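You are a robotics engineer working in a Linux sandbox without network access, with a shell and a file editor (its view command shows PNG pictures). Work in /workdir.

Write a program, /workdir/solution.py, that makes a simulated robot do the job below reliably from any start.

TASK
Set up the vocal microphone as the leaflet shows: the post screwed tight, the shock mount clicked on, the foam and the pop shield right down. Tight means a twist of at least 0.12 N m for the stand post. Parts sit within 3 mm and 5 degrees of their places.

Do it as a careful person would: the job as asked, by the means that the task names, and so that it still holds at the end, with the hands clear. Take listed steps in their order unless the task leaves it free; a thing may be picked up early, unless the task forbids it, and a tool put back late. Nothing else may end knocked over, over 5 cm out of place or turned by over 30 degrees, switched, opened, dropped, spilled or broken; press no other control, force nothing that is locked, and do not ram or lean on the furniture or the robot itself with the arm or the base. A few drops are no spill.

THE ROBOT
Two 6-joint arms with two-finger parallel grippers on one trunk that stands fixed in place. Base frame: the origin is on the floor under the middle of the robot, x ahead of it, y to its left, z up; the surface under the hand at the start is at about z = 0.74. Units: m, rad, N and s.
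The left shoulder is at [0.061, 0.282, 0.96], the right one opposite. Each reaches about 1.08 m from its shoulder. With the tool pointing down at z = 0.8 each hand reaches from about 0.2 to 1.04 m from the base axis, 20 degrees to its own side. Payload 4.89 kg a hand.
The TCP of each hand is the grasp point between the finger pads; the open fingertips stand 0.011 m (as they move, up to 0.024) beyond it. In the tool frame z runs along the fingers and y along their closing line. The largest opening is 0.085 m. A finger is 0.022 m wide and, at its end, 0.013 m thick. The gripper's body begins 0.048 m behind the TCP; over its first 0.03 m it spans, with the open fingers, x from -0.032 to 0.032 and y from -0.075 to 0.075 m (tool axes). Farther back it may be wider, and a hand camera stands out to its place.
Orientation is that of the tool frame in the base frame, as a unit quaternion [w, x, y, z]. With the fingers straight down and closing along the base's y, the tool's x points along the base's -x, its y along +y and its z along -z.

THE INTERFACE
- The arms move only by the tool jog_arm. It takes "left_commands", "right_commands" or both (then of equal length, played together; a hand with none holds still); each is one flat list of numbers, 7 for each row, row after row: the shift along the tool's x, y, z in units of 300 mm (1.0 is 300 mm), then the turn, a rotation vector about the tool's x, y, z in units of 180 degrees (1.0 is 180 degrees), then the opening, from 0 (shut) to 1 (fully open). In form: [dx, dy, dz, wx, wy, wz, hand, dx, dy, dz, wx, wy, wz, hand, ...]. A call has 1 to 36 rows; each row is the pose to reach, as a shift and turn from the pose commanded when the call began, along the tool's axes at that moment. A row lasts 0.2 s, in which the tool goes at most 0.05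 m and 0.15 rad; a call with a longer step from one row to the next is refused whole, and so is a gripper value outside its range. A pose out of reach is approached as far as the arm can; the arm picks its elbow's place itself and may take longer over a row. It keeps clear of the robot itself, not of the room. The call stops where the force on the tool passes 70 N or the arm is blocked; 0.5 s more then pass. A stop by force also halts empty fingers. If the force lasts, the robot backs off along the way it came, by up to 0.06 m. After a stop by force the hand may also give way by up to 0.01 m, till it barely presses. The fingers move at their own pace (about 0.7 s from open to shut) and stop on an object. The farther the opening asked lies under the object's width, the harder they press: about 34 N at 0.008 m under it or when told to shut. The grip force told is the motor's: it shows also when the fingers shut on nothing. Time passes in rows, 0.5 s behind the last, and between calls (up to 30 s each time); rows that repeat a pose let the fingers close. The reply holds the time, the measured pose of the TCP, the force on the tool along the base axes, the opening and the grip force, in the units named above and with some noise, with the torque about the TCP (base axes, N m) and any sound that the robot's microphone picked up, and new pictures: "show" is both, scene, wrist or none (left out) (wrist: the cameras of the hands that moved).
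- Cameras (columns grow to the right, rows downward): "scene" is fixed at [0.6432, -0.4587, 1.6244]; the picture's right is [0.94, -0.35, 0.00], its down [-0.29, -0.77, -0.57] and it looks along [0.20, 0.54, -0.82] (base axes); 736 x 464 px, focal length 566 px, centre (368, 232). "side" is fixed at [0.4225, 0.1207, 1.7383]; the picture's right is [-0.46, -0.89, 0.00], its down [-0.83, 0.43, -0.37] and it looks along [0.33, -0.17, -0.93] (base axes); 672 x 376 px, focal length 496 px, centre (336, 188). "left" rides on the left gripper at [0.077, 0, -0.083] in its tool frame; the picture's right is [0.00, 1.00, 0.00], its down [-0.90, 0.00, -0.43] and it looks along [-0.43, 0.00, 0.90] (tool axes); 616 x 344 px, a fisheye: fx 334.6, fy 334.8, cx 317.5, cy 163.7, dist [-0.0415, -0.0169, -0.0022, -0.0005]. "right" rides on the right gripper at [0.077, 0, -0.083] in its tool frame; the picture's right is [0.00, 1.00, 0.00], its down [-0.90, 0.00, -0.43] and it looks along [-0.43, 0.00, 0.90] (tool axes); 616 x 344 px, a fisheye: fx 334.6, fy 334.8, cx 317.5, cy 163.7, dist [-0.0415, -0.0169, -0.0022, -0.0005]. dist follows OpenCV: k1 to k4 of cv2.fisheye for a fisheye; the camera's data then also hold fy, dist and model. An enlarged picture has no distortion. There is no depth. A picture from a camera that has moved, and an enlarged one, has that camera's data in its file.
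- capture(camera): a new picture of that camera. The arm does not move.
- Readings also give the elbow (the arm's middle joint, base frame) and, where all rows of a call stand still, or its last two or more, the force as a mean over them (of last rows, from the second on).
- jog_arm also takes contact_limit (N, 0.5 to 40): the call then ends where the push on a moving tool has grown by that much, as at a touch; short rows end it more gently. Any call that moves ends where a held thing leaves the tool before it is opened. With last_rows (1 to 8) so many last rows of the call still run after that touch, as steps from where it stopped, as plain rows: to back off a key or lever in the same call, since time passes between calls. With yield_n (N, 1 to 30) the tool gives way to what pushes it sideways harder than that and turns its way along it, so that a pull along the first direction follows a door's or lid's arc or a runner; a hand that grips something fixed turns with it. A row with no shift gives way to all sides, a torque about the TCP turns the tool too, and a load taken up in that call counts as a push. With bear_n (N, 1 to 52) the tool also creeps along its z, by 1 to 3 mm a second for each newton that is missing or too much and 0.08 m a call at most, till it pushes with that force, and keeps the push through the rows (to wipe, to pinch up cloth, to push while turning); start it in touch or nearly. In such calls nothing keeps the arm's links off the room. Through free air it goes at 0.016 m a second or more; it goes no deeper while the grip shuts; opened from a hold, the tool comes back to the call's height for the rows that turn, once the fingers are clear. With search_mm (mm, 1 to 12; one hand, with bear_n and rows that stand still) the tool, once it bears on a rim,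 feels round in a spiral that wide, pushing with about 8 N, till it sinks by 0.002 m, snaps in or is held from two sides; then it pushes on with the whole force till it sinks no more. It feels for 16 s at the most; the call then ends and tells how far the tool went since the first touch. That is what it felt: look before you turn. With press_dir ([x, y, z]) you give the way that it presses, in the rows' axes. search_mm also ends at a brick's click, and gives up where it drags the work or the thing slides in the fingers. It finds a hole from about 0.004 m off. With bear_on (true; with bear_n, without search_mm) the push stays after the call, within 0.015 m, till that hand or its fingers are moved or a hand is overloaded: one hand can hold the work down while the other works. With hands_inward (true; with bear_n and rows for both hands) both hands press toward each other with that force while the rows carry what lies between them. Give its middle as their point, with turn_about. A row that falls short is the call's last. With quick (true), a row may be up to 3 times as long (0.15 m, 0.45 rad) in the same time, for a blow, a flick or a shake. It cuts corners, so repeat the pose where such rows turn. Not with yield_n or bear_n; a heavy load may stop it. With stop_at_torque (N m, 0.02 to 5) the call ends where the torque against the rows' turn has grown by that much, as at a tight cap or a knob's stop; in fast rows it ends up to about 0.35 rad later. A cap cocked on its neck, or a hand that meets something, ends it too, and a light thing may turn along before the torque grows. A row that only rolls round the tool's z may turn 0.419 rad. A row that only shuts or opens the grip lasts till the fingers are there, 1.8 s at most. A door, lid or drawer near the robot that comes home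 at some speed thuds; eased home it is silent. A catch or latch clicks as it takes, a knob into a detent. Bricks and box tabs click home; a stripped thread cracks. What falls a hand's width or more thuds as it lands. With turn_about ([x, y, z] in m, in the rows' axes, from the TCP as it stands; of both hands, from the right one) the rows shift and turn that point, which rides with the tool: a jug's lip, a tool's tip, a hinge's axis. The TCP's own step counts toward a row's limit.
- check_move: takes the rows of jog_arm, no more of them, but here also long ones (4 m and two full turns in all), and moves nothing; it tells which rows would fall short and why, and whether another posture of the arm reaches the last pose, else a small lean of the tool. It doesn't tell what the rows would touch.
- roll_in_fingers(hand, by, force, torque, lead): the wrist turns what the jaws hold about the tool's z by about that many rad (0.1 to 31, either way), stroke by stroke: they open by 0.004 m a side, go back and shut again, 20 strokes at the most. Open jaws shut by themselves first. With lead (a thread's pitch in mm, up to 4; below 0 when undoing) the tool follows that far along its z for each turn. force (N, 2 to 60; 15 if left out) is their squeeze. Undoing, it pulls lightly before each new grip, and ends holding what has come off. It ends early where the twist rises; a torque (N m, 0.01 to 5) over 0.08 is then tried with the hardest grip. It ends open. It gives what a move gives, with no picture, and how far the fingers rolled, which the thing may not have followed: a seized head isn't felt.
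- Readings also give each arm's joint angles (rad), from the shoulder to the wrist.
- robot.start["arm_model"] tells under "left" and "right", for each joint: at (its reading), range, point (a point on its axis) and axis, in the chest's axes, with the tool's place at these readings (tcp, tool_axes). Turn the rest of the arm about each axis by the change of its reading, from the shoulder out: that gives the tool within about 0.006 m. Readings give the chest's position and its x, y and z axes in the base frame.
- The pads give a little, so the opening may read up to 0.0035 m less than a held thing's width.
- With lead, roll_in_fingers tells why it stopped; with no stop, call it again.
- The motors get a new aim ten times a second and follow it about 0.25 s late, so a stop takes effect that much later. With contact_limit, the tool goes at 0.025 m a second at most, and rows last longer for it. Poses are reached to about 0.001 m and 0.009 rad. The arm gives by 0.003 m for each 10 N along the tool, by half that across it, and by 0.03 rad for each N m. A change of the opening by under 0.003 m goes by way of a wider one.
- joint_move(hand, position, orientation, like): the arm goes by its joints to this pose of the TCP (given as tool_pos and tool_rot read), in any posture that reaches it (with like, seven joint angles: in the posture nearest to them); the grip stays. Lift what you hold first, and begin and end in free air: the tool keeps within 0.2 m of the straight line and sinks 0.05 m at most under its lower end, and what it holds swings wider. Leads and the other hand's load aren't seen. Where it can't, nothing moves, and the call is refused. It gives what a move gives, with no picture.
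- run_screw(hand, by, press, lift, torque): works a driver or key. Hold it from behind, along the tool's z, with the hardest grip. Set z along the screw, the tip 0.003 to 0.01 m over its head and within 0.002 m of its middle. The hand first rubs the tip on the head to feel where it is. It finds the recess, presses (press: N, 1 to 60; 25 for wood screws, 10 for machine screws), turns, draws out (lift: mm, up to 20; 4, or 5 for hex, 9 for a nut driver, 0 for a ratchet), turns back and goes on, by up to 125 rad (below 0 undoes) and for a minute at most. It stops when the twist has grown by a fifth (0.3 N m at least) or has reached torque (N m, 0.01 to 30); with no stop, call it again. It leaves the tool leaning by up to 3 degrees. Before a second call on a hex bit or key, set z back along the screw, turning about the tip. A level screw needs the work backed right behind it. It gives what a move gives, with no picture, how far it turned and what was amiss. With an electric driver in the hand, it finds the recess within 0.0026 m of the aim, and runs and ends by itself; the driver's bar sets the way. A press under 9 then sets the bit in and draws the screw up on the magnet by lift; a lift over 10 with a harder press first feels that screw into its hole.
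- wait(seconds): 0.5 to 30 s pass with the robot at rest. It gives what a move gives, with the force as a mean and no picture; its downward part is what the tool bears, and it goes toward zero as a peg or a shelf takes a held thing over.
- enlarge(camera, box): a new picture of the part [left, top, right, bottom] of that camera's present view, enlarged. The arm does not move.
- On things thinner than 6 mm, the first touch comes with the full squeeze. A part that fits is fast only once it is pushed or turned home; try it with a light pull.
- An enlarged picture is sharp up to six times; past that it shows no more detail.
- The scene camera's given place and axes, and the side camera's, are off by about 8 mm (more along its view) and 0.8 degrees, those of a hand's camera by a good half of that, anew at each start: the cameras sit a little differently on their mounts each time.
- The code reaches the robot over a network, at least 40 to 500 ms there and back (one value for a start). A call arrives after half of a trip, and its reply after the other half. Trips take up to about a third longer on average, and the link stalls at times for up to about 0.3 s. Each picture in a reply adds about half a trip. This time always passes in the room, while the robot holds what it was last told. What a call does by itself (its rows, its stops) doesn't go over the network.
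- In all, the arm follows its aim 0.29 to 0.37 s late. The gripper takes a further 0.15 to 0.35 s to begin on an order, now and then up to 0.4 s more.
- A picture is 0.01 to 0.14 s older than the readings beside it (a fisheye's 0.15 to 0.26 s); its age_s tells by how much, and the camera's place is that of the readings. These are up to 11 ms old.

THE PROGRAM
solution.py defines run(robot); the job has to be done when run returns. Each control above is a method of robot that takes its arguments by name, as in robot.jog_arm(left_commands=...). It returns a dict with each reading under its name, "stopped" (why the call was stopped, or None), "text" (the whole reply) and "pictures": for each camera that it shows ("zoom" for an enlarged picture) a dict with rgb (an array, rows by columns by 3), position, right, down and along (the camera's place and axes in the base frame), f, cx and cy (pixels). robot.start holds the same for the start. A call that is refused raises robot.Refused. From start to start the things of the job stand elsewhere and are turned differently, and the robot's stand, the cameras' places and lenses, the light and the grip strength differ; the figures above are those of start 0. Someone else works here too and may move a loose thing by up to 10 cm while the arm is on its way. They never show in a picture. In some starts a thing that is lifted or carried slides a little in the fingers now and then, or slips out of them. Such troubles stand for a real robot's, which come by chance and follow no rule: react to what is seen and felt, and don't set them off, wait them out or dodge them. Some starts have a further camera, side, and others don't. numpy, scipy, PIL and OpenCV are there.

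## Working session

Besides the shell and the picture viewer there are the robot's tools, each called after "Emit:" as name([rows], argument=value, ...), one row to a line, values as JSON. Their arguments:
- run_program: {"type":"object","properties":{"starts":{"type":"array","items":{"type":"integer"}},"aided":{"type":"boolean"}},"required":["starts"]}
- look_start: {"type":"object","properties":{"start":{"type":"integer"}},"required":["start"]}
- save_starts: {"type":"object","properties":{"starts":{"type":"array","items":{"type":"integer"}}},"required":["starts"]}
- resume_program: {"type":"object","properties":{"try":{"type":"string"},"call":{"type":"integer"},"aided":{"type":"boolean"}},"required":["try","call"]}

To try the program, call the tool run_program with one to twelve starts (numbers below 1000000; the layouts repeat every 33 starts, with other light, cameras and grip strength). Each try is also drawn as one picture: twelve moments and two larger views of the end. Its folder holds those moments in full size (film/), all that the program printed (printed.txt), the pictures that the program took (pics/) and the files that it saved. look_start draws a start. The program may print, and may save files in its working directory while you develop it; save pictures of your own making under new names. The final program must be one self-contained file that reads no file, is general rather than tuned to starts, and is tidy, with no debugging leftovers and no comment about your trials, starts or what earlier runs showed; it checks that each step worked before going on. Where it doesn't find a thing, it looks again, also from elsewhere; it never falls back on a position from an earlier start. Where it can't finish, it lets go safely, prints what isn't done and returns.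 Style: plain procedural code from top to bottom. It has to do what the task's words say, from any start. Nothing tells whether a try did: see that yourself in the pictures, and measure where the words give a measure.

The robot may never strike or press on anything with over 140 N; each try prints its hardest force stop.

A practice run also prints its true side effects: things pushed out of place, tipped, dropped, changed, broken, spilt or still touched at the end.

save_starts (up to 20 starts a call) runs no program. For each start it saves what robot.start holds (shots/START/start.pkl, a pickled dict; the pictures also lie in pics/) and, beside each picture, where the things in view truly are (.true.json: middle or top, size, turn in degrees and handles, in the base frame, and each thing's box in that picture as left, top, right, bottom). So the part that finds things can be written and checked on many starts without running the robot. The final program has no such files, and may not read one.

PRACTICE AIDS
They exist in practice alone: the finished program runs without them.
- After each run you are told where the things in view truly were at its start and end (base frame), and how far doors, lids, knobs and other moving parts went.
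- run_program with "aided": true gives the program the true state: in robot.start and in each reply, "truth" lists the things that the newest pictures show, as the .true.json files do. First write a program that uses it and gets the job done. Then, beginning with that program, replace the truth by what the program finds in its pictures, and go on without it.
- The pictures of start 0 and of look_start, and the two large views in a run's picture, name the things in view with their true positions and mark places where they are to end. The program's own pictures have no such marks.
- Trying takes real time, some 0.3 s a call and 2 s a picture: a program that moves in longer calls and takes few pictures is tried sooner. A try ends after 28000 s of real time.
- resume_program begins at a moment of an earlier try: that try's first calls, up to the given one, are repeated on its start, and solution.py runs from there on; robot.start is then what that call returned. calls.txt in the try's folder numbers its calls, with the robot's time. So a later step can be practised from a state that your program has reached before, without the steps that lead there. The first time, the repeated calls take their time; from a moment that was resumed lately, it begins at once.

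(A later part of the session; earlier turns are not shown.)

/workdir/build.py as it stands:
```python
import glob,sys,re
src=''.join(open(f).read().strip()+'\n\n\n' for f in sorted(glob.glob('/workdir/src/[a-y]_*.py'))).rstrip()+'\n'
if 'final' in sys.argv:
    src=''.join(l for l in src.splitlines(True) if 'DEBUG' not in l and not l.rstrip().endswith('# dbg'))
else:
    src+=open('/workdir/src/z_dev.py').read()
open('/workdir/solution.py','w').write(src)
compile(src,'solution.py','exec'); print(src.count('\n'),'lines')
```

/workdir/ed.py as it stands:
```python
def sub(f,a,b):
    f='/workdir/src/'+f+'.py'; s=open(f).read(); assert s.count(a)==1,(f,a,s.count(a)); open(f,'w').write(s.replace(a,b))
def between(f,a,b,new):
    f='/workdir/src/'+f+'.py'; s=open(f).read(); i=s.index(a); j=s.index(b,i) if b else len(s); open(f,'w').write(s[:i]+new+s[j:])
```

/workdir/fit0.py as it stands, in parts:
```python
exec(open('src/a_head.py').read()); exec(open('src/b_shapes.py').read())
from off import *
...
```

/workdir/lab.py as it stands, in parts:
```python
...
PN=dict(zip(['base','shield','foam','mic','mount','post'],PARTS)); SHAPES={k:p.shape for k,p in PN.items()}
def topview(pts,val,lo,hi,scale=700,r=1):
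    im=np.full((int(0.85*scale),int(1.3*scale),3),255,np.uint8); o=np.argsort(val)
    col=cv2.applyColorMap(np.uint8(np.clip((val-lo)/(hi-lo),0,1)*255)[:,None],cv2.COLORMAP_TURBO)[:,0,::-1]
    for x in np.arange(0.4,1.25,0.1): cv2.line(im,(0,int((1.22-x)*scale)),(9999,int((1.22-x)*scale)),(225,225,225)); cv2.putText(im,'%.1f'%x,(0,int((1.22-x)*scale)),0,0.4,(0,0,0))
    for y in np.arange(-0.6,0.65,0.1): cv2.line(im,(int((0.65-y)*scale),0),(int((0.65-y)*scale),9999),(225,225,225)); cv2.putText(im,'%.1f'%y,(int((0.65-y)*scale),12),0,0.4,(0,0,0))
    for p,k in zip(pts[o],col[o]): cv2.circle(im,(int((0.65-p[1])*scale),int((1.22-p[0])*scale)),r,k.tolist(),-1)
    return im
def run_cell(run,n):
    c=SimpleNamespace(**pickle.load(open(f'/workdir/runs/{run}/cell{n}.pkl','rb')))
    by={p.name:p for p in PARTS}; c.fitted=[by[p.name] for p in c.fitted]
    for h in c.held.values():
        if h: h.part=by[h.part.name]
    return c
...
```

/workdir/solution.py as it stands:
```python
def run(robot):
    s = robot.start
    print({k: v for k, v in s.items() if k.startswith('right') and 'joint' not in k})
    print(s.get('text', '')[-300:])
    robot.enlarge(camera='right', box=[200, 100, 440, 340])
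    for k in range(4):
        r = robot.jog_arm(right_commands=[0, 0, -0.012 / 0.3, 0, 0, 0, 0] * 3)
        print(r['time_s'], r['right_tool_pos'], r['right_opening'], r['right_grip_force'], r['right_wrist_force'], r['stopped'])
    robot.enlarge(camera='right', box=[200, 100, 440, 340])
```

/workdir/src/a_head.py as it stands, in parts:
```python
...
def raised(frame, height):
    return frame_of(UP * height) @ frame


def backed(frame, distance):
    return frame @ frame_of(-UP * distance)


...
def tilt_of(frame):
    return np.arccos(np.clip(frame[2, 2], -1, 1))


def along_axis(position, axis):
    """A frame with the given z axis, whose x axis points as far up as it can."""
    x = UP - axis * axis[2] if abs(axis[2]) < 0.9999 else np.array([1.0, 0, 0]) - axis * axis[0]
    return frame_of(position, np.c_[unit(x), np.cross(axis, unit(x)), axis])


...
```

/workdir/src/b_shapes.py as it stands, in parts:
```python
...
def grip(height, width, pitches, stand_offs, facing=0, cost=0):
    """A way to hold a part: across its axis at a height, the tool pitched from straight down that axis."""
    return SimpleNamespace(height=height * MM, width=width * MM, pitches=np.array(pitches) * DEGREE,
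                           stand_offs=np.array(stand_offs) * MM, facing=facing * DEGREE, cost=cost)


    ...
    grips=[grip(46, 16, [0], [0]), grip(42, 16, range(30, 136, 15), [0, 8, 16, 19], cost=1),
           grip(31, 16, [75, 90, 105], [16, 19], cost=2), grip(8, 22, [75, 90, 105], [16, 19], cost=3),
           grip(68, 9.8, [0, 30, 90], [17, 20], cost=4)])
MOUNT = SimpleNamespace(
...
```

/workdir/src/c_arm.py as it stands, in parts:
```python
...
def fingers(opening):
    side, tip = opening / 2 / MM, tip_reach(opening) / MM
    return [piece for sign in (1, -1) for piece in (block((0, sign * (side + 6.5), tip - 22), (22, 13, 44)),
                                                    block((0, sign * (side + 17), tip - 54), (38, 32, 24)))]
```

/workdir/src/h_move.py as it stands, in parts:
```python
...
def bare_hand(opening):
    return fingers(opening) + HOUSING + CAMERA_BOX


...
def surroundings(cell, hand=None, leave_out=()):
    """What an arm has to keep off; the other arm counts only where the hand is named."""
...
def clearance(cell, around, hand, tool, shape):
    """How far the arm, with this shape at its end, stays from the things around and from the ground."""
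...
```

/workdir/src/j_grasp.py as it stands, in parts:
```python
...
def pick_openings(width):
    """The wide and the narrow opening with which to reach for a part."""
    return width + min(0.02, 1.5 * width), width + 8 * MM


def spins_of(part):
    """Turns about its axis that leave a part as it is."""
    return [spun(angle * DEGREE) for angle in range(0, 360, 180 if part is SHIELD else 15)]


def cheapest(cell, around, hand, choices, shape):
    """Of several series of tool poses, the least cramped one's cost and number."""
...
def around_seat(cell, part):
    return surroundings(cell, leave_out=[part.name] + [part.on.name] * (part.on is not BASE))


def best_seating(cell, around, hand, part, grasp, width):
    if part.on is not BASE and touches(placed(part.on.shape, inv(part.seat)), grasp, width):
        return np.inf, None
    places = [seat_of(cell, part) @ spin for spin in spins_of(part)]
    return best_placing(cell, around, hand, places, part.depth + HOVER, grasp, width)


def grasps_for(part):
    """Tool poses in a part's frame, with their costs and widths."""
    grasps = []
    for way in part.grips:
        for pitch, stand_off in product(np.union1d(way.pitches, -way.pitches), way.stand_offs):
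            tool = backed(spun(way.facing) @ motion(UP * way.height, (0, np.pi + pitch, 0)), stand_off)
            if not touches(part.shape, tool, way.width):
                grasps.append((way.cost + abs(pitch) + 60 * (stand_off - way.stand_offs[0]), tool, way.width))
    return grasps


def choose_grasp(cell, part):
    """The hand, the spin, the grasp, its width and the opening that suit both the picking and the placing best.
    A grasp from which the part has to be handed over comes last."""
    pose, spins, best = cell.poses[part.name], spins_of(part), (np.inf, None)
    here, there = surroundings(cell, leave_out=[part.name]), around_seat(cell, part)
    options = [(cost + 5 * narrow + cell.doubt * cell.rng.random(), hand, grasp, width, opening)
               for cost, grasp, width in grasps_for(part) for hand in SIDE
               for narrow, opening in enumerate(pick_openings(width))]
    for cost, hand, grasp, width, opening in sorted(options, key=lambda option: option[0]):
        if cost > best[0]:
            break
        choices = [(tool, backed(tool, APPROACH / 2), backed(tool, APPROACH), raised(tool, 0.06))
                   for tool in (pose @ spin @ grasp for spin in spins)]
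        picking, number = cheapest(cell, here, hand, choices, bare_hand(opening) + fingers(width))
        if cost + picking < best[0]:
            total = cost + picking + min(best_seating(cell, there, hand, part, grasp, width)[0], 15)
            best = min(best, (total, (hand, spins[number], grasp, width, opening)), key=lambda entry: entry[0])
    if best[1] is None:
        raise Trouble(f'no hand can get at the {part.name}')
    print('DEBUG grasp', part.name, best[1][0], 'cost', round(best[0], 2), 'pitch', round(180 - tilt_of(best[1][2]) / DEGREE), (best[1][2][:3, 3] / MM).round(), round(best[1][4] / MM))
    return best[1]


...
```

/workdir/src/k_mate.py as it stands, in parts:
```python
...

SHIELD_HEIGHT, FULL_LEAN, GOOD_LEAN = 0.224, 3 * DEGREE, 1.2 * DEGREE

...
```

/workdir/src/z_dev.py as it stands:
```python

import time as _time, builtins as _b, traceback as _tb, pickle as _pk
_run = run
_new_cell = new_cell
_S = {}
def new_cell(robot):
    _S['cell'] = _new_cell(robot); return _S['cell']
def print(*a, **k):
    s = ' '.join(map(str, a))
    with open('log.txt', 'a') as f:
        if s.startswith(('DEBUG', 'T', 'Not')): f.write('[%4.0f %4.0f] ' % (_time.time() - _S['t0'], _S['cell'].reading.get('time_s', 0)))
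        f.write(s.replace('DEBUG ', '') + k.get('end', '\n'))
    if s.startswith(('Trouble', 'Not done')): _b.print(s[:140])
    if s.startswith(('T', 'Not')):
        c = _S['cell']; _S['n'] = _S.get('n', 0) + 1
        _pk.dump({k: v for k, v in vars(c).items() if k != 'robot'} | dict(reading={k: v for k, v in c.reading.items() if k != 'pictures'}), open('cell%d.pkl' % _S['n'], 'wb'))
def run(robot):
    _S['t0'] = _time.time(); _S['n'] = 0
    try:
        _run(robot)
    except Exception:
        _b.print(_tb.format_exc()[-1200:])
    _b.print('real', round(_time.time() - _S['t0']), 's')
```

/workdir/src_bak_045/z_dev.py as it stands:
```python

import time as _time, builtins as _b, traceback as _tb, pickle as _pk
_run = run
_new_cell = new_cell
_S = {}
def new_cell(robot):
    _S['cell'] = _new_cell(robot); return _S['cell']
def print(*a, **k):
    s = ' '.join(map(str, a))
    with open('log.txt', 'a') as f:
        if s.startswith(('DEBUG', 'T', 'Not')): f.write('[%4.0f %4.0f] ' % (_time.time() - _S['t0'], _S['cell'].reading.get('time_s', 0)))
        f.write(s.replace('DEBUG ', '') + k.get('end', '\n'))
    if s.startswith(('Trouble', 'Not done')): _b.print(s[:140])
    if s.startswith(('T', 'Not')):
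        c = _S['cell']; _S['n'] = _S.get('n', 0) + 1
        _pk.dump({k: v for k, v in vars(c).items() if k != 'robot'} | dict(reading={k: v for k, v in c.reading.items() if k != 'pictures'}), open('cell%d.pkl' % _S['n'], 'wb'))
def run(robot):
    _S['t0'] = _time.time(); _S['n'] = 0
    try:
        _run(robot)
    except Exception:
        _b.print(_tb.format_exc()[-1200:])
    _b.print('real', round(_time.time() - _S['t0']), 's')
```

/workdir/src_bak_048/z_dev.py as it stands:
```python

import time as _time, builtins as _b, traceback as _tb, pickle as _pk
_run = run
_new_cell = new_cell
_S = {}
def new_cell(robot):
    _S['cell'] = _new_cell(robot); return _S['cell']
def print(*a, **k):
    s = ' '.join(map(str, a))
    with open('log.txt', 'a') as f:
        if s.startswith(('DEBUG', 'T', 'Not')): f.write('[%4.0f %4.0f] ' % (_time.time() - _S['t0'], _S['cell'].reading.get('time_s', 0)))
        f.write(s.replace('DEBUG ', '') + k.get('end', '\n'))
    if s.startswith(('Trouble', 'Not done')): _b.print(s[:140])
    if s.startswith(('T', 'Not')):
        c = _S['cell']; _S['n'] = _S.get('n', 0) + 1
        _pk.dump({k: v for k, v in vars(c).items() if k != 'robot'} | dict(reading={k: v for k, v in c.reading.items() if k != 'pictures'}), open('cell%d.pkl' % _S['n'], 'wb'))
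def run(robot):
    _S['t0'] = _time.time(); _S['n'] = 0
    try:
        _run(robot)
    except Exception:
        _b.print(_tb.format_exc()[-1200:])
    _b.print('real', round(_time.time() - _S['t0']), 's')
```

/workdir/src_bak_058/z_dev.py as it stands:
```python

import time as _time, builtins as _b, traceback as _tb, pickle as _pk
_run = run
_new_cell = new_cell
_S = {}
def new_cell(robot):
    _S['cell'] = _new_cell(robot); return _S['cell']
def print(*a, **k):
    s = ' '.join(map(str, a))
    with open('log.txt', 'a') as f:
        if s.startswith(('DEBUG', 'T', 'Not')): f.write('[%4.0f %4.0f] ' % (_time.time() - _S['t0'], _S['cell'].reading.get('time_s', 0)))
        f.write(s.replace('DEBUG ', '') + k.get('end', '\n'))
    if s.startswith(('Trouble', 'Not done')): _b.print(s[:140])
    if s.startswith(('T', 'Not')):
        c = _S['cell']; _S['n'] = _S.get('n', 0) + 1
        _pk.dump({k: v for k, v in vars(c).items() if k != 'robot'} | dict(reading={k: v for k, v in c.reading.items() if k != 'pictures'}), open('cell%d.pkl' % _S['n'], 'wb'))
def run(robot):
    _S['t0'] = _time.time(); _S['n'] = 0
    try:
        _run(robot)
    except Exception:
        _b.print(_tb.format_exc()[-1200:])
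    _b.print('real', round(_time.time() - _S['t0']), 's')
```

```bash
cd /workdir && sed -i "s/right/left/g" solution.py && sed -i "/get('text'/d" solution.py && cat solution.py
```

```text
def run(robot):
    s = robot.start
    print({k: v for k, v in s.items() if k.startswith('left') and 'joint' not in k})
    robot.enlarge(camera='left', box=[200, 100, 440, 340])
    for k in range(4):
        r = robot.jog_arm(left_commands=[0, 0, -0.012 / 0.3, 0, 0, 0, 0] * 3)
        print(r['time_s'], r['left_tool_pos'], r['left_opening'], r['left_grip_force'], r['left_wrist_force'], r['stopped'])
    robot.enlarge(camera='left', box=[200, 100, 440, 340])
```

Emit:
resume_program(try="058_start208734", call=37)

```text
start 208734: the program ran to its end; ended at 121 s after 6 calls; force stops 0; side effects: vm post is still touched; picture: runs/060_start208734/film.png
truly, at the start (base frame, m): round stand base middle [0.65, 0.121, 0.769], turned -95.0 degrees; vocal microphone middle [0.812, -0.209, 0.802], turned 3.0 degrees; foam windscreen middle [0.778, 0.016, 0.786], turned -147.0 degrees; pop shield middle [0.814, 0.139, 0.864], turned -95.0 degrees; stand post middle [0.619, -0.185, 0.778], turned 157.0 degrees; shock mount middle [0.701, -0.208, 0.766], turned 123.0 degrees; synthesiser tuning knob middle [0.725, -0.337, 0.803], turned to -0.0 degrees (shut -135.0, open 135.0); synthesiser speed knob middle [0.725, -0.409, 0.803], turned to -0.0 degrees (shut -135.0, open 135.0); synthesiser brightness knob middle [0.725, -0.481, 0.803], turned to -0.0 degrees (shut -135.0, open 135.0); desk synthesiser middle [0.673, -0.445, 0.769], turned -90.0 degrees; synthesiser loudness knob middle [0.725, -0.553, 0.803], turned to -0.0 degrees (shut -135.0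, open 135.0); purple patch plug middle [0.826, -0.357, 0.746], turned -90.0 degrees; purple patch plug middle [0.826, -0.323, 0.746], turned -90.0 degrees; yellow patch plug middle [0.826, -0.393, 0.746], turned -90.0 degrees; blue patch plug middle [0.826, -0.287, 0.746], turned -90.0 degrees; yellow patch plug middle [0.826, -0.427, 0.746], turned -90.0 degrees
truly, at the end (base frame, m): round stand base middle [0.65, 0.121, 0.769], turned -95.0 degrees; vocal microphone middle [0.812, -0.209, 0.802], turned 3.0 degrees; foam windscreen middle [0.778, 0.016, 0.786], turned -147.0 degrees; pop shield middle [0.814, 0.139, 0.864], turned -95.0 degrees; stand post middle [0.618, -0.184, 0.826], turned 157.0 degrees; shock mount middle [0.701, -0.208, 0.766], turned 123.0 degrees; synthesiser tuning knob middle [0.725, -0.337, 0.803], turned to -0.0 degrees (shut -135.0, open 135.0); blue patch plug middle [0.826, -0.253, 0.746], turned -90.0 degrees; microphone work board middle [0.742, -0.002, 0.757], turned -95.0 degrees; synthesiser speed knob middle [0.725, -0.409, 0.803], turned to -0.0 degrees (shut -135.0, open 135.0); blue patch plug middle [0.826, -0.287, 0.746], turned -90.0 degrees; purple patch plug middle [0.826, -0.323, 0.746], turned -90.0 degrees; desk synthesiser middle [0.673, -0.445, 0.769], turned -90.0 degrees; purple patch plug middle [0.826, -0.357, 0.746], turned -90.0 degrees; yellow patch plug middle [0.826, -0.393, 0.746], turned -90.0 degrees; synthesiser brightness knob middle [0.725, -0.481, 0.803], turned to -0.0 degrees (shut -135.0, open 135.0)
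truly, parts that move: synthesiser tuning knob turns from -135 (shut) to 135 (open) degrees: -0 at the start, -0 to -0 on the way, -0 at the end; synthesiser speed knob turns from -135 (shut) to 135 (open) degrees: -0 at the start, -0 to -0 on the way, -0 at the end; synthesiser brightness knob turns from -135 (shut) to 135 (open) degrees: -0 at the start, -0 to -0 on the way, -0 at the end; synthesiser loudness knob turns from -135 (shut) to 135 (open) degrees: -0 at the start, -0 to -0 on the way, -0 at the end
{'left_tool_pos': [0.6213, -0.1849, 0.8259], 'left_tool_rot': [0.0, 0.129, 0.992, 0.001], 'left_wrist_force': [-1.2, -0.2, 0.2], 'left_mean force': [0.14, 0.06, -0.05], 'left_ft_torque': [-0.02, -0.01, -0.04], 'left_opening': 0.01, 'left_grip_force': 35.9, 'left_elbow': [0.3303, 0.2007, 1.2055]}
115.8 [0.6215, -0.1855, 0.8378] 0.01 35.6 [0.8, 0.3, -1.9] None
117.3 [0.6205, -0.186, 0.8498] 0.01 35.1 [-0.1, 0.2, -0.9] None
118.8 [0.6191, -0.1851, 0.8624] 0.01 35.4 [-0.1, 0.2, -0.2] None
120.3 [0.62, -0.1847, 0.8742] 0.01 35.2 [-0.6, 0.2, -0.6] None
```

```bash
cd /workdir && python build.py && cat >> solution.py <<'EOF'
def fit_part(cell, part):
    print('Test: surveyed')
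    choose_grasp(cell, part)
    raise SystemError
EOF
cat lab.py; cat src/g_clutter.py
```

```text
1851 lines
import glob,json,time,sys,pickle
for f in sorted(glob.glob('/workdir/src/[a-y]_*.py')): exec(compile(open(f).read(),f,'exec'))
from PIL import Image
np.set_printoptions(precision=3,suppress=True,linewidth=170)
def bare_cell():
    return SimpleNamespace(offset={h:np.zeros(3) for h in SIDE},mounting={h:np.eye(4) for h in SIDE},poses={},board=None)
def load(f,hand,opening=0.085):
    p=json.load(open(f[:-4]+'.json')); p['rgb']=np.array(Image.open(f).convert('RGB'))
    a=np.radians(25.5); told=frame_of(p['position'],np.c_[p['right'],p['down'],p['along']])
    camf=frame_of(CAMERA_AT,np.array([[0,1,0],[-np.cos(a),0,-np.sin(a)],[-np.sin(a),0,np.cos(a)]]).T)
    v=make_view(p,hand,placed(fingers(opening)+HOUSING,told@inv(camf))); v.file=f
    return v
def survey_views(run,k=0):
    fs=sorted(glob.glob(f'/workdir/runs/{run}/pics/*zoom.png'))[k:24:2]
    return [load(f,'right' if i<6 else 'left') for i,f in enumerate(fs)]
def draw(v,shape,size=300,others=[],pad=0.6,gam=0.7):
    P,N=clear_edges(v,shape,others,0.002)
    if len(P)<3: return np.zeros((size,size,3),np.uint8)
    uv=project(v,P); m=(uv.min(0)+uv.max(0))/2; h=np.ptp(uv,axis=0).max()*pad; s=size/2/h
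    im=cv2.warpAffine((255*(v.rgb/255)**gam).astype(np.uint8),np.array([[s,0,size/2-s*m[0]],[0,s,size/2-s*m[1]]]),(size,size),flags=cv2.INTER_CUBIC)
    e,w=edge_offsets(v,P,N,0.0012); sl=0.0005+0.5*norm(P[0]-v.frame[:3,3])/v.focal
    for p,ok in zip((uv-m)*s+size/2,(abs(e)<sl)&(w>0.5)): cv2.circle(im,tuple(np.round(p*16).astype(int).tolist()),12,(0,255,0) if ok else (255,0,255),-1,cv2.LINE_AA,4)
    return im
def sheet(ims,cols,out='/workdir/v/a.png'):
    ims=ims+[ims[0]*0]*(-len(ims)%cols); Image.fromarray(np.vstack([np.hstack(ims[i:i+cols]) for i in range(0,len(ims),cols)])).save(out)
FULL=dict(base='round stand base',post='stand post',mount='shock mount',mic='vocal microphone',foam='foam windscreen',shield='pop shield')
MID=dict(base=17,post=38,mount=26,mic=62.5,foam=34,shield=112)
def truth(s):
    T={}
    for f in glob.glob(f'/workdir/shots/{s%33}/pics/*.true.json'):
        for t in json.load(open(f))['things']: T[t['name']]=t
    return T
PN=dict(zip(['base','shield','foam','mic','mount','post'],PARTS)); SHAPES={k:p.shape for k,p in PN.items()}
def topview(pts,val,lo,hi,scale=700,r=1):
    im=np.full((int(0.85*scale),int(1.3*scale),3),255,np.uint8); o=np.argsort(val)
    col=cv2.applyColorMap(np.uint8(np.clip((val-lo)/(hi-lo),0,1)*255)[:,None],cv2.COLORMAP_TURBO)[:,0,::-1]
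    for x in np.arange(0.4,1.25,0.1): cv2.line(im,(0,int((1.22-x)*scale)),(9999,int((1.22-x)*scale)),(225,225,225)); cv2.putText(im,'%.1f'%x,(0,int((1.22-x)*scale)),0,0.4,(0,0,0))
    for y in np.arange(-0.6,0.65,0.1): cv2.line(im,(int((0.65-y)*scale),0),(int((0.65-y)*scale),9999),(225,225,225)); cv2.putText(im,'%.1f'%y,(int((0.65-y)*scale),12),0,0.4,(0,0,0))
    for p,k in zip(pts[o],col[o]): cv2.circle(im,(int((0.65-p[1])*scale),int((1.22-p[0])*scale)),r,k.tolist(),-1)
    return im
def run_cell(run,n):
    c=SimpleNamespace(**pickle.load(open(f'/workdir/runs/{run}/cell{n}.pkl','rb')))
    by={p.name:p for p in PARTS}; c.fitted=[by[p.name] for p in c.fitted]
    for h in c.held.values():
        if h: h.part=by[h.part.name]
    return c
def run_view(run,k,c,hand=None,opening=0.085):
    f=f'/workdir/runs/{run}/pics/{k:03d}_zoom.png'; p=json.load(open(f[:-4]+'.json'))
    v=load(f,hand or p.get('camera') or p.get('of'),opening); correct(c,v); return v
def first_survey(run,c):
    fs=sorted(glob.glob(f'/workdir/runs/{run}/pics/*zoom.png'))[:12]
    V=[load(f,'right' if i<6 else 'left') for i,f in enumerate(fs)]
    for v in V: correct(c,v)
    return V

# ---------------------------------------------------------------- other things on the table

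SYNTHESISER_HEIGHT, SHEET_HEIGHT = 0.066, 0.27


def triangulate_features(views):
    """Points at which at least three pictures show the same feature."""
    found = [crossings(views[k], views[m], *rays)[0] for (k, m), rays in match_features(views, 0.004).items()]
    points, sources = np.concatenate(found), np.repeat(np.arange(len(found)), list(map(len, found)))
    return points[[len(set(sources[near])) >= 3 for near in cKDTree(points).query_ball_point(points, 3 * MM)]]


def thinned(points, spacing):
    return points[np.unique(np.round(points / spacing), axis=0, return_index=True)[1]]


def covered_table(cell, views):
    """Points on top of the things over patches where no picture shows the bare table."""
    step = 5 * MM
    front, back = cell.board[0, 3] - BOARD_HALF[0], cell.board[0, 3] + BOARD_HALF[0]
    plane = lattice(np.arange(front, 1.2, step), np.arange(-0.62, 0.62, step), [TABLE_TOP])[:, :, 0]
    beyond = (np.abs(to_local(cell.board, plane)[..., :2]) - BOARD_HALF).max(-1)
    bare, count = 0, 0
    for view in views:
        pixels = project(view, plane)
        seen, tone = sample(view.mask, pixels) > 0.99, sample(cv2.GaussianBlur(view.tone, (0, 0), 2), pixels)
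        rim = seen & (beyond > 0.01) & (beyond < 0.06)
        if rim.sum() > 200:
            # Where the picture is burnt out, it says little.
            say = seen * np.where(sample(view.rgb, pixels).min(2) > 240, 0.05, 1)
            tone = tone - np.median(tone[rim], axis=0)
            bare = bare + say * ((np.ptp(tone, axis=2) < 0.16) & (np.abs(tone.mean(2)) < 0.45))
            count = count + say
    by_part = np.any([distance_to(standing_shapes(cell), plane + UP * z) < 0.022 for z in (0.01, 0.04, 0.07)], axis=0)
    covered = ndimage.binary_closing((bare <= 0.2 * count) & (beyond > 0.01) & ~by_part, np.ones((2, 2)))
    covered = ndimage.binary_opening(covered, np.ones((7, 7)))
    # Beside the board stands the synthesiser; behind it stand sheets that lean back.
    behind = covered & (plane[..., 0] > back)
    heights = np.where(behind, np.minimum(2.2 * step * np.cumsum(behind, axis=0), SHEET_HEIGHT), SYNTHESISER_HEIGHT)
    return plane[covered] + np.outer(heights[covered], UP)


def hidden_sheet(cell, points, top):
    """Points that continue a sheet behind a part whose top leans on it, and which hides it there."""
    near = points[(norm(points - top, axis=1) < 0.17) & (points[:, 0] > cell.board[0, 3] + BOARD_HALF[0])]
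    if len(near) >= 12:
        a, b, c = near[cell.rng.integers(len(near), size=(3, 400))]
        normals = unit(np.cross(b - a, c - a))
        on_plane = np.abs(((near[:, None] - a) * normals).sum(2)) < 3 * MM
        behind_top = (np.abs(((top - a) * normals).sum(1)) < 0.02) & (np.abs(normals[:, 0]) > 0.7)
        flat = near[on_plane[:, np.argmax(on_plane.sum(0) * behind_top)]]
        if len(flat) >= 12 and behind_top.any():
            axes = np.linalg.svd(flat - flat.mean(0))[2]
            patch = lattice(*[np.linspace(-0.12, 0.12, 31)] * 2).reshape(-1, 2) + axes[:2] @ (top - flat.mean(0))
            patch = flat.mean(0) + patch @ axes[:2]
            return patch[(patch[:, 2] > TABLE_TOP) & (np.abs(patch[:, 1] - top[1]) < 0.06)]
    return np.zeros((0, 3))


def find_clutter(cell, views):
    """Points that fill the things which are no parts of the job, and the board's edge."""
    points = thinned(triangulate_features(views), 8 * MM)
    height = points[:, 2] - ground_at(cell, points)
    keep = (height > 5 * MM) & (height < 0.3) & (distance_to(standing_shapes(cell), points) > 0.012)
    points, low = points[keep], height[keep] < 0.015
    bodies = points[~low][(cdist(points[~low], points[~low]) < 0.06).sum(1) >= 4]
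    i, j = np.nonzero(cdist(bodies, bodies) < 0.1)
    tops = thinned(np.r_[np.linspace(bodies[i], bodies[j], 7).reshape(-1, 3), covered_table(cell, views)], 0.01)
    columns = np.linspace(tops, tops * [1, 1, 0] + UP * TABLE_TOP, 15).reshape(-1, 3)
    corners = to_world(cell.board, np.c_[BOARD_HALF * [[1, 1], [1, -1], [-1, -1], [-1, 1]], np.zeros(4)])
    rim = np.linspace(corners, np.roll(corners, 1, 0), 60).reshape(-1, 3)
    sheets = [hidden_sheet(cell, bodies, to_world(cell.poses[part.name], 2 * part.shape[0].middle)) for part in PARTS
              if part.name in cell.poses and 20 * DEGREE < tilt_of(cell.poses[part.name]) < 70 * DEGREE]
    return np.concatenate([points[low], tops, thinned(columns, 0.02), rim, *sheets])
```

Emit:
run_program(starts=[208734])

```text
start 208734: the program ran to its end; ended at 68 s after 31 calls; force stops 0; side effects: none; picture: runs/061_start208734/film.png
truly, at the start (base frame, m): round stand base middle [0.65, 0.121, 0.769], turned -95.0 degrees; vocal microphone middle [0.812, -0.209, 0.802], turned 3.0 degrees; foam windscreen middle [0.778, 0.016, 0.786], turned -147.0 degrees; pop shield middle [0.814, 0.139, 0.864], turned -95.0 degrees; stand post middle [0.619, -0.185, 0.778], turned 157.0 degrees; shock mount middle [0.701, -0.208, 0.766], turned 123.0 degrees; synthesiser tuning knob middle [0.725, -0.337, 0.803], turned to -0.0 degrees (shut -135.0, open 135.0); synthesiser speed knob middle [0.725, -0.409, 0.803], turned to -0.0 degrees (shut -135.0, open 135.0); synthesiser brightness knob middle [0.725, -0.481, 0.803], turned to -0.0 degrees (shut -135.0, open 135.0); desk synthesiser middle [0.673, -0.445, 0.769], turned -90.0 degrees; synthesiser loudness knob middle [0.725, -0.553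, 0.803], turned to -0.0 degrees (shut -135.0, open 135.0); purple patch plug middle [0.826, -0.357, 0.746], turned -90.0 degrees; purple patch plug middle [0.826, -0.323, 0.746], turned -90.0 degrees; yellow patch plug middle [0.826, -0.393, 0.746], turned -90.0 degrees; blue patch plug middle [0.826, -0.287, 0.746], turned -90.0 degrees; yellow patch plug middle [0.826, -0.427, 0.746], turned -90.0 degrees
truly, at the end (base frame, m): round stand base middle [0.65, 0.121, 0.769], turned -95.0 degrees; vocal microphone middle [0.812, -0.209, 0.802], turned 3.0 degrees; foam windscreen middle [0.778, 0.016, 0.786], turned -147.0 degrees; pop shield middle [0.814, 0.139, 0.864], turned -95.0 degrees; stand post middle [0.619, -0.185, 0.778], turned 157.0 degrees; shock mount middle [0.701, -0.208, 0.766], turned 123.0 degrees
truly, parts that move: synthesiser tuning knob turns from -135 (shut) to 135 (open) degrees: -0 at the start, -0 to -0 on the way, -0 at the end; synthesiser speed knob turns from -135 (shut) to 135 (open) degrees: -0 at the start, -0 to -0 on the way, -0 at the end; synthesiser brightness knob turns from -135 (shut) to 135 (open) degrees: -0 at the start, -0 to -0 on the way, -0 at the end; synthesiser loudness knob turns from -135 (shut) to 135 (open) degrees: -0 at the start, -0 to -0 on the way, -0 at the end
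Traceback (most recent call last):
  File "solution.py", line 1848, in run
    _run(robot)
    ~~~~^^^^^^^
  File "solution.py", line 1818, in run
    if len(cell.fitted) == len(STEPS) or not complete_step(cell):
                                             ~~~~~~~~~~~~~^^^^^^
  File "solution.py", line 1800, in complete_step
    fit_part(cell, part)
    ~~~~~~~~^^^^^^^^^^^^
  File "solution.py", line 1855, in fit_part
    raise SystemError
SystemError

real 110 s
```

```bash
cd /workdir && cut -c1-150 runs/061_start208734/log.txt | tail -9; cat > t7.py <<'EOF'
exec(open('lab.py').read())
cell=run_cell(sys.argv[1],int(sys.argv[2])); part=PN[sys.argv[3]]
pose=cell.poses[part.name]; pose=along_axis(pose[:3,3],pose[:3,2]); spins=spins_of(part)
here,there=surroundings(cell,leave_out=[part.name]),around_seat(cell,part)
res=[]
for cost,grasp,width in grasps_for(part):
  if cost>4.5: continue
  for hand in SIDE:
    for narrow,opening in enumerate(pick_openings(width)):
        choices=[(tool,backed(tool,APPROACH/2),backed(tool,APPROACH),raised(tool,0.06)) for tool in (pose@spin@grasp for spin in spins)]
        sh=bare_hand(opening)+fingers(width)
        p,n=cheapest(cell,here,hand,choices,sh)
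        if n is None: continue
        s=best_seating(cell,there,hand,part,grasp,width)[0]
        res.append((cost+5*narrow+p+min(s,15),hand,round(180-tilt_of(grasp)/DEGREE),(grasp[:3,3]/MM).round(),narrow,round(cost,1),round(p,1),round(s,1),clearance(cell,here,hand,choices[n][0],sh)/MM))
for r in sorted(res,key=lambda r:r[0])[:10]: print(r)
P=here.tree.data; d=norm(P[:,:2]-pose[:2,3],axis=1); print(P[(d<0.05)&(P[:,2]>0.756)][:20])
im=topview(P,P[:,2],0.74,0.9); Image.fromarray(im).save('v/a.png')
EOF
python t7.py 061_start208734 1 post
```

```text
[  57   68] support [1378 1142 1278]
[  60   68] found base (array([0.6496, 0.1205, 0.752 ]), 0) 0.93 2318
[  67   68] found pop shield (array([0.8134, 0.1373, 0.7517]), 1) 0.81 2417
[  69   68] found foam (array([0.7777, 0.0158, 0.752 ]), 0) 0.99 1012
[  73   68] found microphone (array([ 0.8113, -0.2096,  0.74  ]), 0) 0.83 1330
[  77   68] found shock mount (array([ 0.7003, -0.2078,  0.74  ]), 0) 0.77 1083
[  81   68] found post (array([ 0.6188, -0.1851,  0.74  ]), 0) 0.74 465
[  84   68] Test: surveyed
[ 110   68] grasp post right cost 4.3 pitch 0 [-0.  0. 85.] 24
(np.float64(4.299941869244121), 'left', 0, array([-0.,  0., 85.]), 0, np.float64(4.0), np.float64(0.2), np.float64(0.1), array([47.208, 49.173]))
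(np.float64(4.307481033410662), 'right', 0, array([-0.,  0., 85.]), 0, np.float64(4.0), np.float64(0.2), np.float64(0.1), array([47.208, 49.173]))
(np.float64(4.320300415133891), 'left', 0, array([ 0.,  0., 46.]), 0, np.float64(0.0), np.float64(2.7), np.float64(1.6), array([10.461, 10.461]))
(np.float64(4.373323661818095), 'right', 0, array([ 0.,  0., 46.]), 0, np.float64(0.0), np.float64(2.7), np.float64(1.7), array([10.461, 10.461]))
(np.float64(4.469084086111802), 'left', 0, array([-0.,  0., 88.]), 0, np.float64(4.2), np.float64(0.2), np.float64(0.1), array([48.47 , 52.173]))
(np.float64(4.476116125411772), 'right', 0, array([-0.,  0., 88.]), 0, np.float64(4.2), np.float64(0.2), np.float64(0.1), array([48.47 , 52.173]))
(np.float64(4.730640529773701), 'left', 30, array([-9.,  0., 58.]), 0, np.float64(2.7), np.float64(1.1), np.float64(0.9), array([20.65 , 20.569]))
(np.float64(4.8549189613264705), 'right', 30, array([ 9.,  0., 58.]), 0, np.float64(2.7), np.float64(1.1), np.float64(1.1), array([20.678, 20.569]))
(np.float64(4.857109151002582), 'right', 30, array([-9.,  0., 58.]), 0, np.float64(2.7), np.float64(1.4), np.float64(0.8), array([20.65 , 20.569]))
(np.float64(5.001120288448254), 'left', 30, array([ 9.,  0., 58.]), 0, np.float64(2.7), np.float64(1.4), np.float64(0.9), array([20.968, 22.189]))
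[]
```

```bash
cd /workdir && cat > t8.py <<'EOF'
exec(open('lab.py').read())
import io,contextlib,os
from multiprocessing import Pool
def job(a):
    run,n=a
    try: cell=run_cell(run,n)
    except Exception as e: return None
    if len(cell.fitted)>=5 or any(cell.held.values()): return None
    part=STEPS[len(cell.fitted)]
    if part.name not in cell.poses or not hasattr(cell,'doubt'): return None
    cell.doubt=0
    if part is not SHIELD: p=cell.poses[part.name]; cell.poses[part.name]=along_axis(p[:3,3],p[:3,2])
    f=io.StringIO()
    with contextlib.redirect_stdout(f):
        try: choose_grasp(cell,part)
        except Exception as e: print('EXC',e)
    return f'{run} {n} tilt {round(tilt_of(cell.poses[part.name])/DEGREE)} '+f.getvalue().strip().replace('DEBUG grasp ','')
jobs=[(f.split('/')[-2],int(f.split('cell')[-1][:-4])) for f in sorted(glob.glob('runs/0[4-6]*/cell*.pkl')) if f.split('/')[1][:3] in ('042','044','046','047','057','061')]
with Pool(4) as P:
    for r in P.map(job,jobs,1):
        if r: print(r)
EOF
nproc; time python t8.py > /tmp/old.txt; python - <<'EOF'
from ed import *
sub('j_grasp','''                grasps.append((way.cost + abs(pitch) + 60 * (stand_off - way.stand_offs[0]), tool, way.width))''','''                shallowness = (110 * (stand_off - way.stand_offs[0])) ** 2
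                grasps.append((way.cost + abs(pitch) + shallowness, tool, way.width))''')
sub('b_shapes','''[16, 19], cost=2), grip(8, 22, [75, 90, 105], [16, 19], cost=3),
           grip(68, 9.8, [0, 30, 90], [17, 20], cost=4)])''','''[16, 19], cost=5), grip(8, 22, [75, 90, 105], [16, 19], cost=6),
           grip(68, 9.8, [0, 30, 90], [17, 20], cost=9)])''')
EOF
python t8.py > /tmp/new.txt; wc -l /tmp/old.txt; python - <<'EOF'
import re
for a,b in zip(open('/tmp/old.txt'),open('/tmp/new.txt')):
    f=lambda s:re.sub(r'cost \S+','',s)
    if f(a)!=f(b): print(a.strip(),'=>',b.split('tilt')[1].strip())
EOF
```

```text
2
Still running in the background as job /tmp/bash_jobs.1000/b9093fc9a350 (pid 8597).
real	5m6.980s
user	9m8.091s
sys	0m26.144s
```

```bash
cat /tmp/bash_jobs.1000/b9093fc9a350/stdout; grep -v "tilt [01] " /tmp/new.txt
```

```text
2
100 /tmp/old.txt
042_start244 2 tilt 90 microphone right cost 2.68 pitch 45 [-9.  0. 75.] 58 => 90 microphone right cost 3.04 pitch 45 [-6.  0. 72.] 58
042_start246 1 tilt 0 shock mount left cost 1.18 pitch 0 [-0.  0. 46.] 79 => 0 shock mount left cost 1.22 pitch 0 [-0.  0. 39.] 79
042_start246 3 tilt 0 foam right cost 2.0 pitch 30 [-4.  0. 46.] 76 => 0 foam right cost 2.14 pitch 30 [-1.  0. 40.] 76
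042_start247 2 tilt 90 microphone right cost 4.05 pitch 45 [-9.  0. 75.] 58 => 90 microphone right cost 4.39 pitch 45 [-6.  0. 72.] 58
044_start255 1 tilt 0 shock mount right cost 1.19 pitch 0 [-0.  0. 46.] 79 => 0 shock mount right cost 1.2 pitch 0 [-0.  0. 39.] 79
044_start255 3 tilt 0 foam left cost 1.47 pitch 15 [-2.  0. 47.] 76 => 0 foam left cost 1.55 pitch 15 [-1.  0. 40.] 76
044_start262 2 tilt 87 microphone right cost 4.33 pitch 60 [-11.   0.  73.] 58 => 87 microphone right cost 4.73 pitch 30 [ 0.  0. 95.] 58
044_start267 3 tilt 0 foam left cost 1.79 pitch 15 [-2.  0. 47.] 76 => 0 foam left cost 1.89 pitch 15 [-1.  0. 40.] 76
047_start1001 2 tilt 42 microphone right cost 3.7 pitch 60 [-11.   0.  73.] 58 => 42 microphone right cost 4.32 pitch 60 [-7.  0. 70.] 58
047_start1010 1 tilt 0 shock mount right cost 1.12 pitch 0 [-0.  0. 46.] 79 => 0 shock mount right cost 1.15 pitch 0 [-0.  0. 39.] 79
047_start1010 3 tilt 0 foam left cost 1.79 pitch 15 [-2.  0. 47.] 76 => 0 foam left cost 1.88 pitch 15 [-1.  0. 40.] 76
047_start1012 2 tilt 45 microphone right cost 4.36 pitch 60 [-11.   0.  73.] 58 => 45 microphone right cost 4.94 pitch 60 [-7.  0. 70.] 58
057_start660003 3 tilt 0 foam left cost 1.79 pitch 15 [-2.  0. 47.] 76 => 0 foam left cost 1.89 pitch 15 [-1.  0. 40.] 76
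057_start660008 3 tilt 0 foam right cost 2.44 pitch 45 [-6.  0. 44.] 76 => 0 foam right cost 2.5 pitch 45 [-1.  0. 39.] 76
057_start660022 3 tilt 46 microphone right cost 4.48 pitch 60 [-11.   0.  73.] 58 => 46 microphone right cost 5.2 pitch 60 [-7.  0. 70.] 58
061_start208734 1 tilt 0 post left cost 4.3 pitch 0 [-0.  0. 85.] 24 => 0 post left cost 4.32 pitch 0 [ 0.  0. 46.] 36
042_start244 2 tilt 90 microphone right cost 3.04 pitch 45 [-6.  0. 72.] 58
042_start247 2 tilt 90 microphone right cost 4.39 pitch 45 [-6.  0. 72.] 58
044_start256 1 tilt 62 shock mount right cost 5.01 pitch 45 [-6.  0. 43.] 79
044_start262 1 tilt 60 shock mount right cost 3.25 pitch 45 [-6.  0. 43.] 79
044_start262 2 tilt 87 microphone right cost 4.73 pitch 30 [ 0.  0. 95.] 58
047_start1001 2 tilt 42 microphone right cost 4.32 pitch 60 [-7.  0. 70.] 58
047_start1001 5 tilt 2 pop shield left cost 4.23 pitch 15 [ -0.  -9. 218.] 20
047_start1012 2 tilt 45 microphone right cost 4.94 pitch 60 [-7.  0. 70.] 58
047_start1012 5 tilt 2 pop shield left cost 3.72 pitch 0 [ -0.  -0. 219.] 20
057_start660022 3 tilt 46 microphone right cost 5.2 pitch 60 [-7.  0. 70.] 58
```

```bash
cd /workdir && python - <<'EOF'
from ed import *
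sub('k_mate','3 * DEGREE, 1.2 * DEGREE','3 * DEGREE, 1.1 * DEGREE')
EOF
python build.py
```

```text
1852 lines
```

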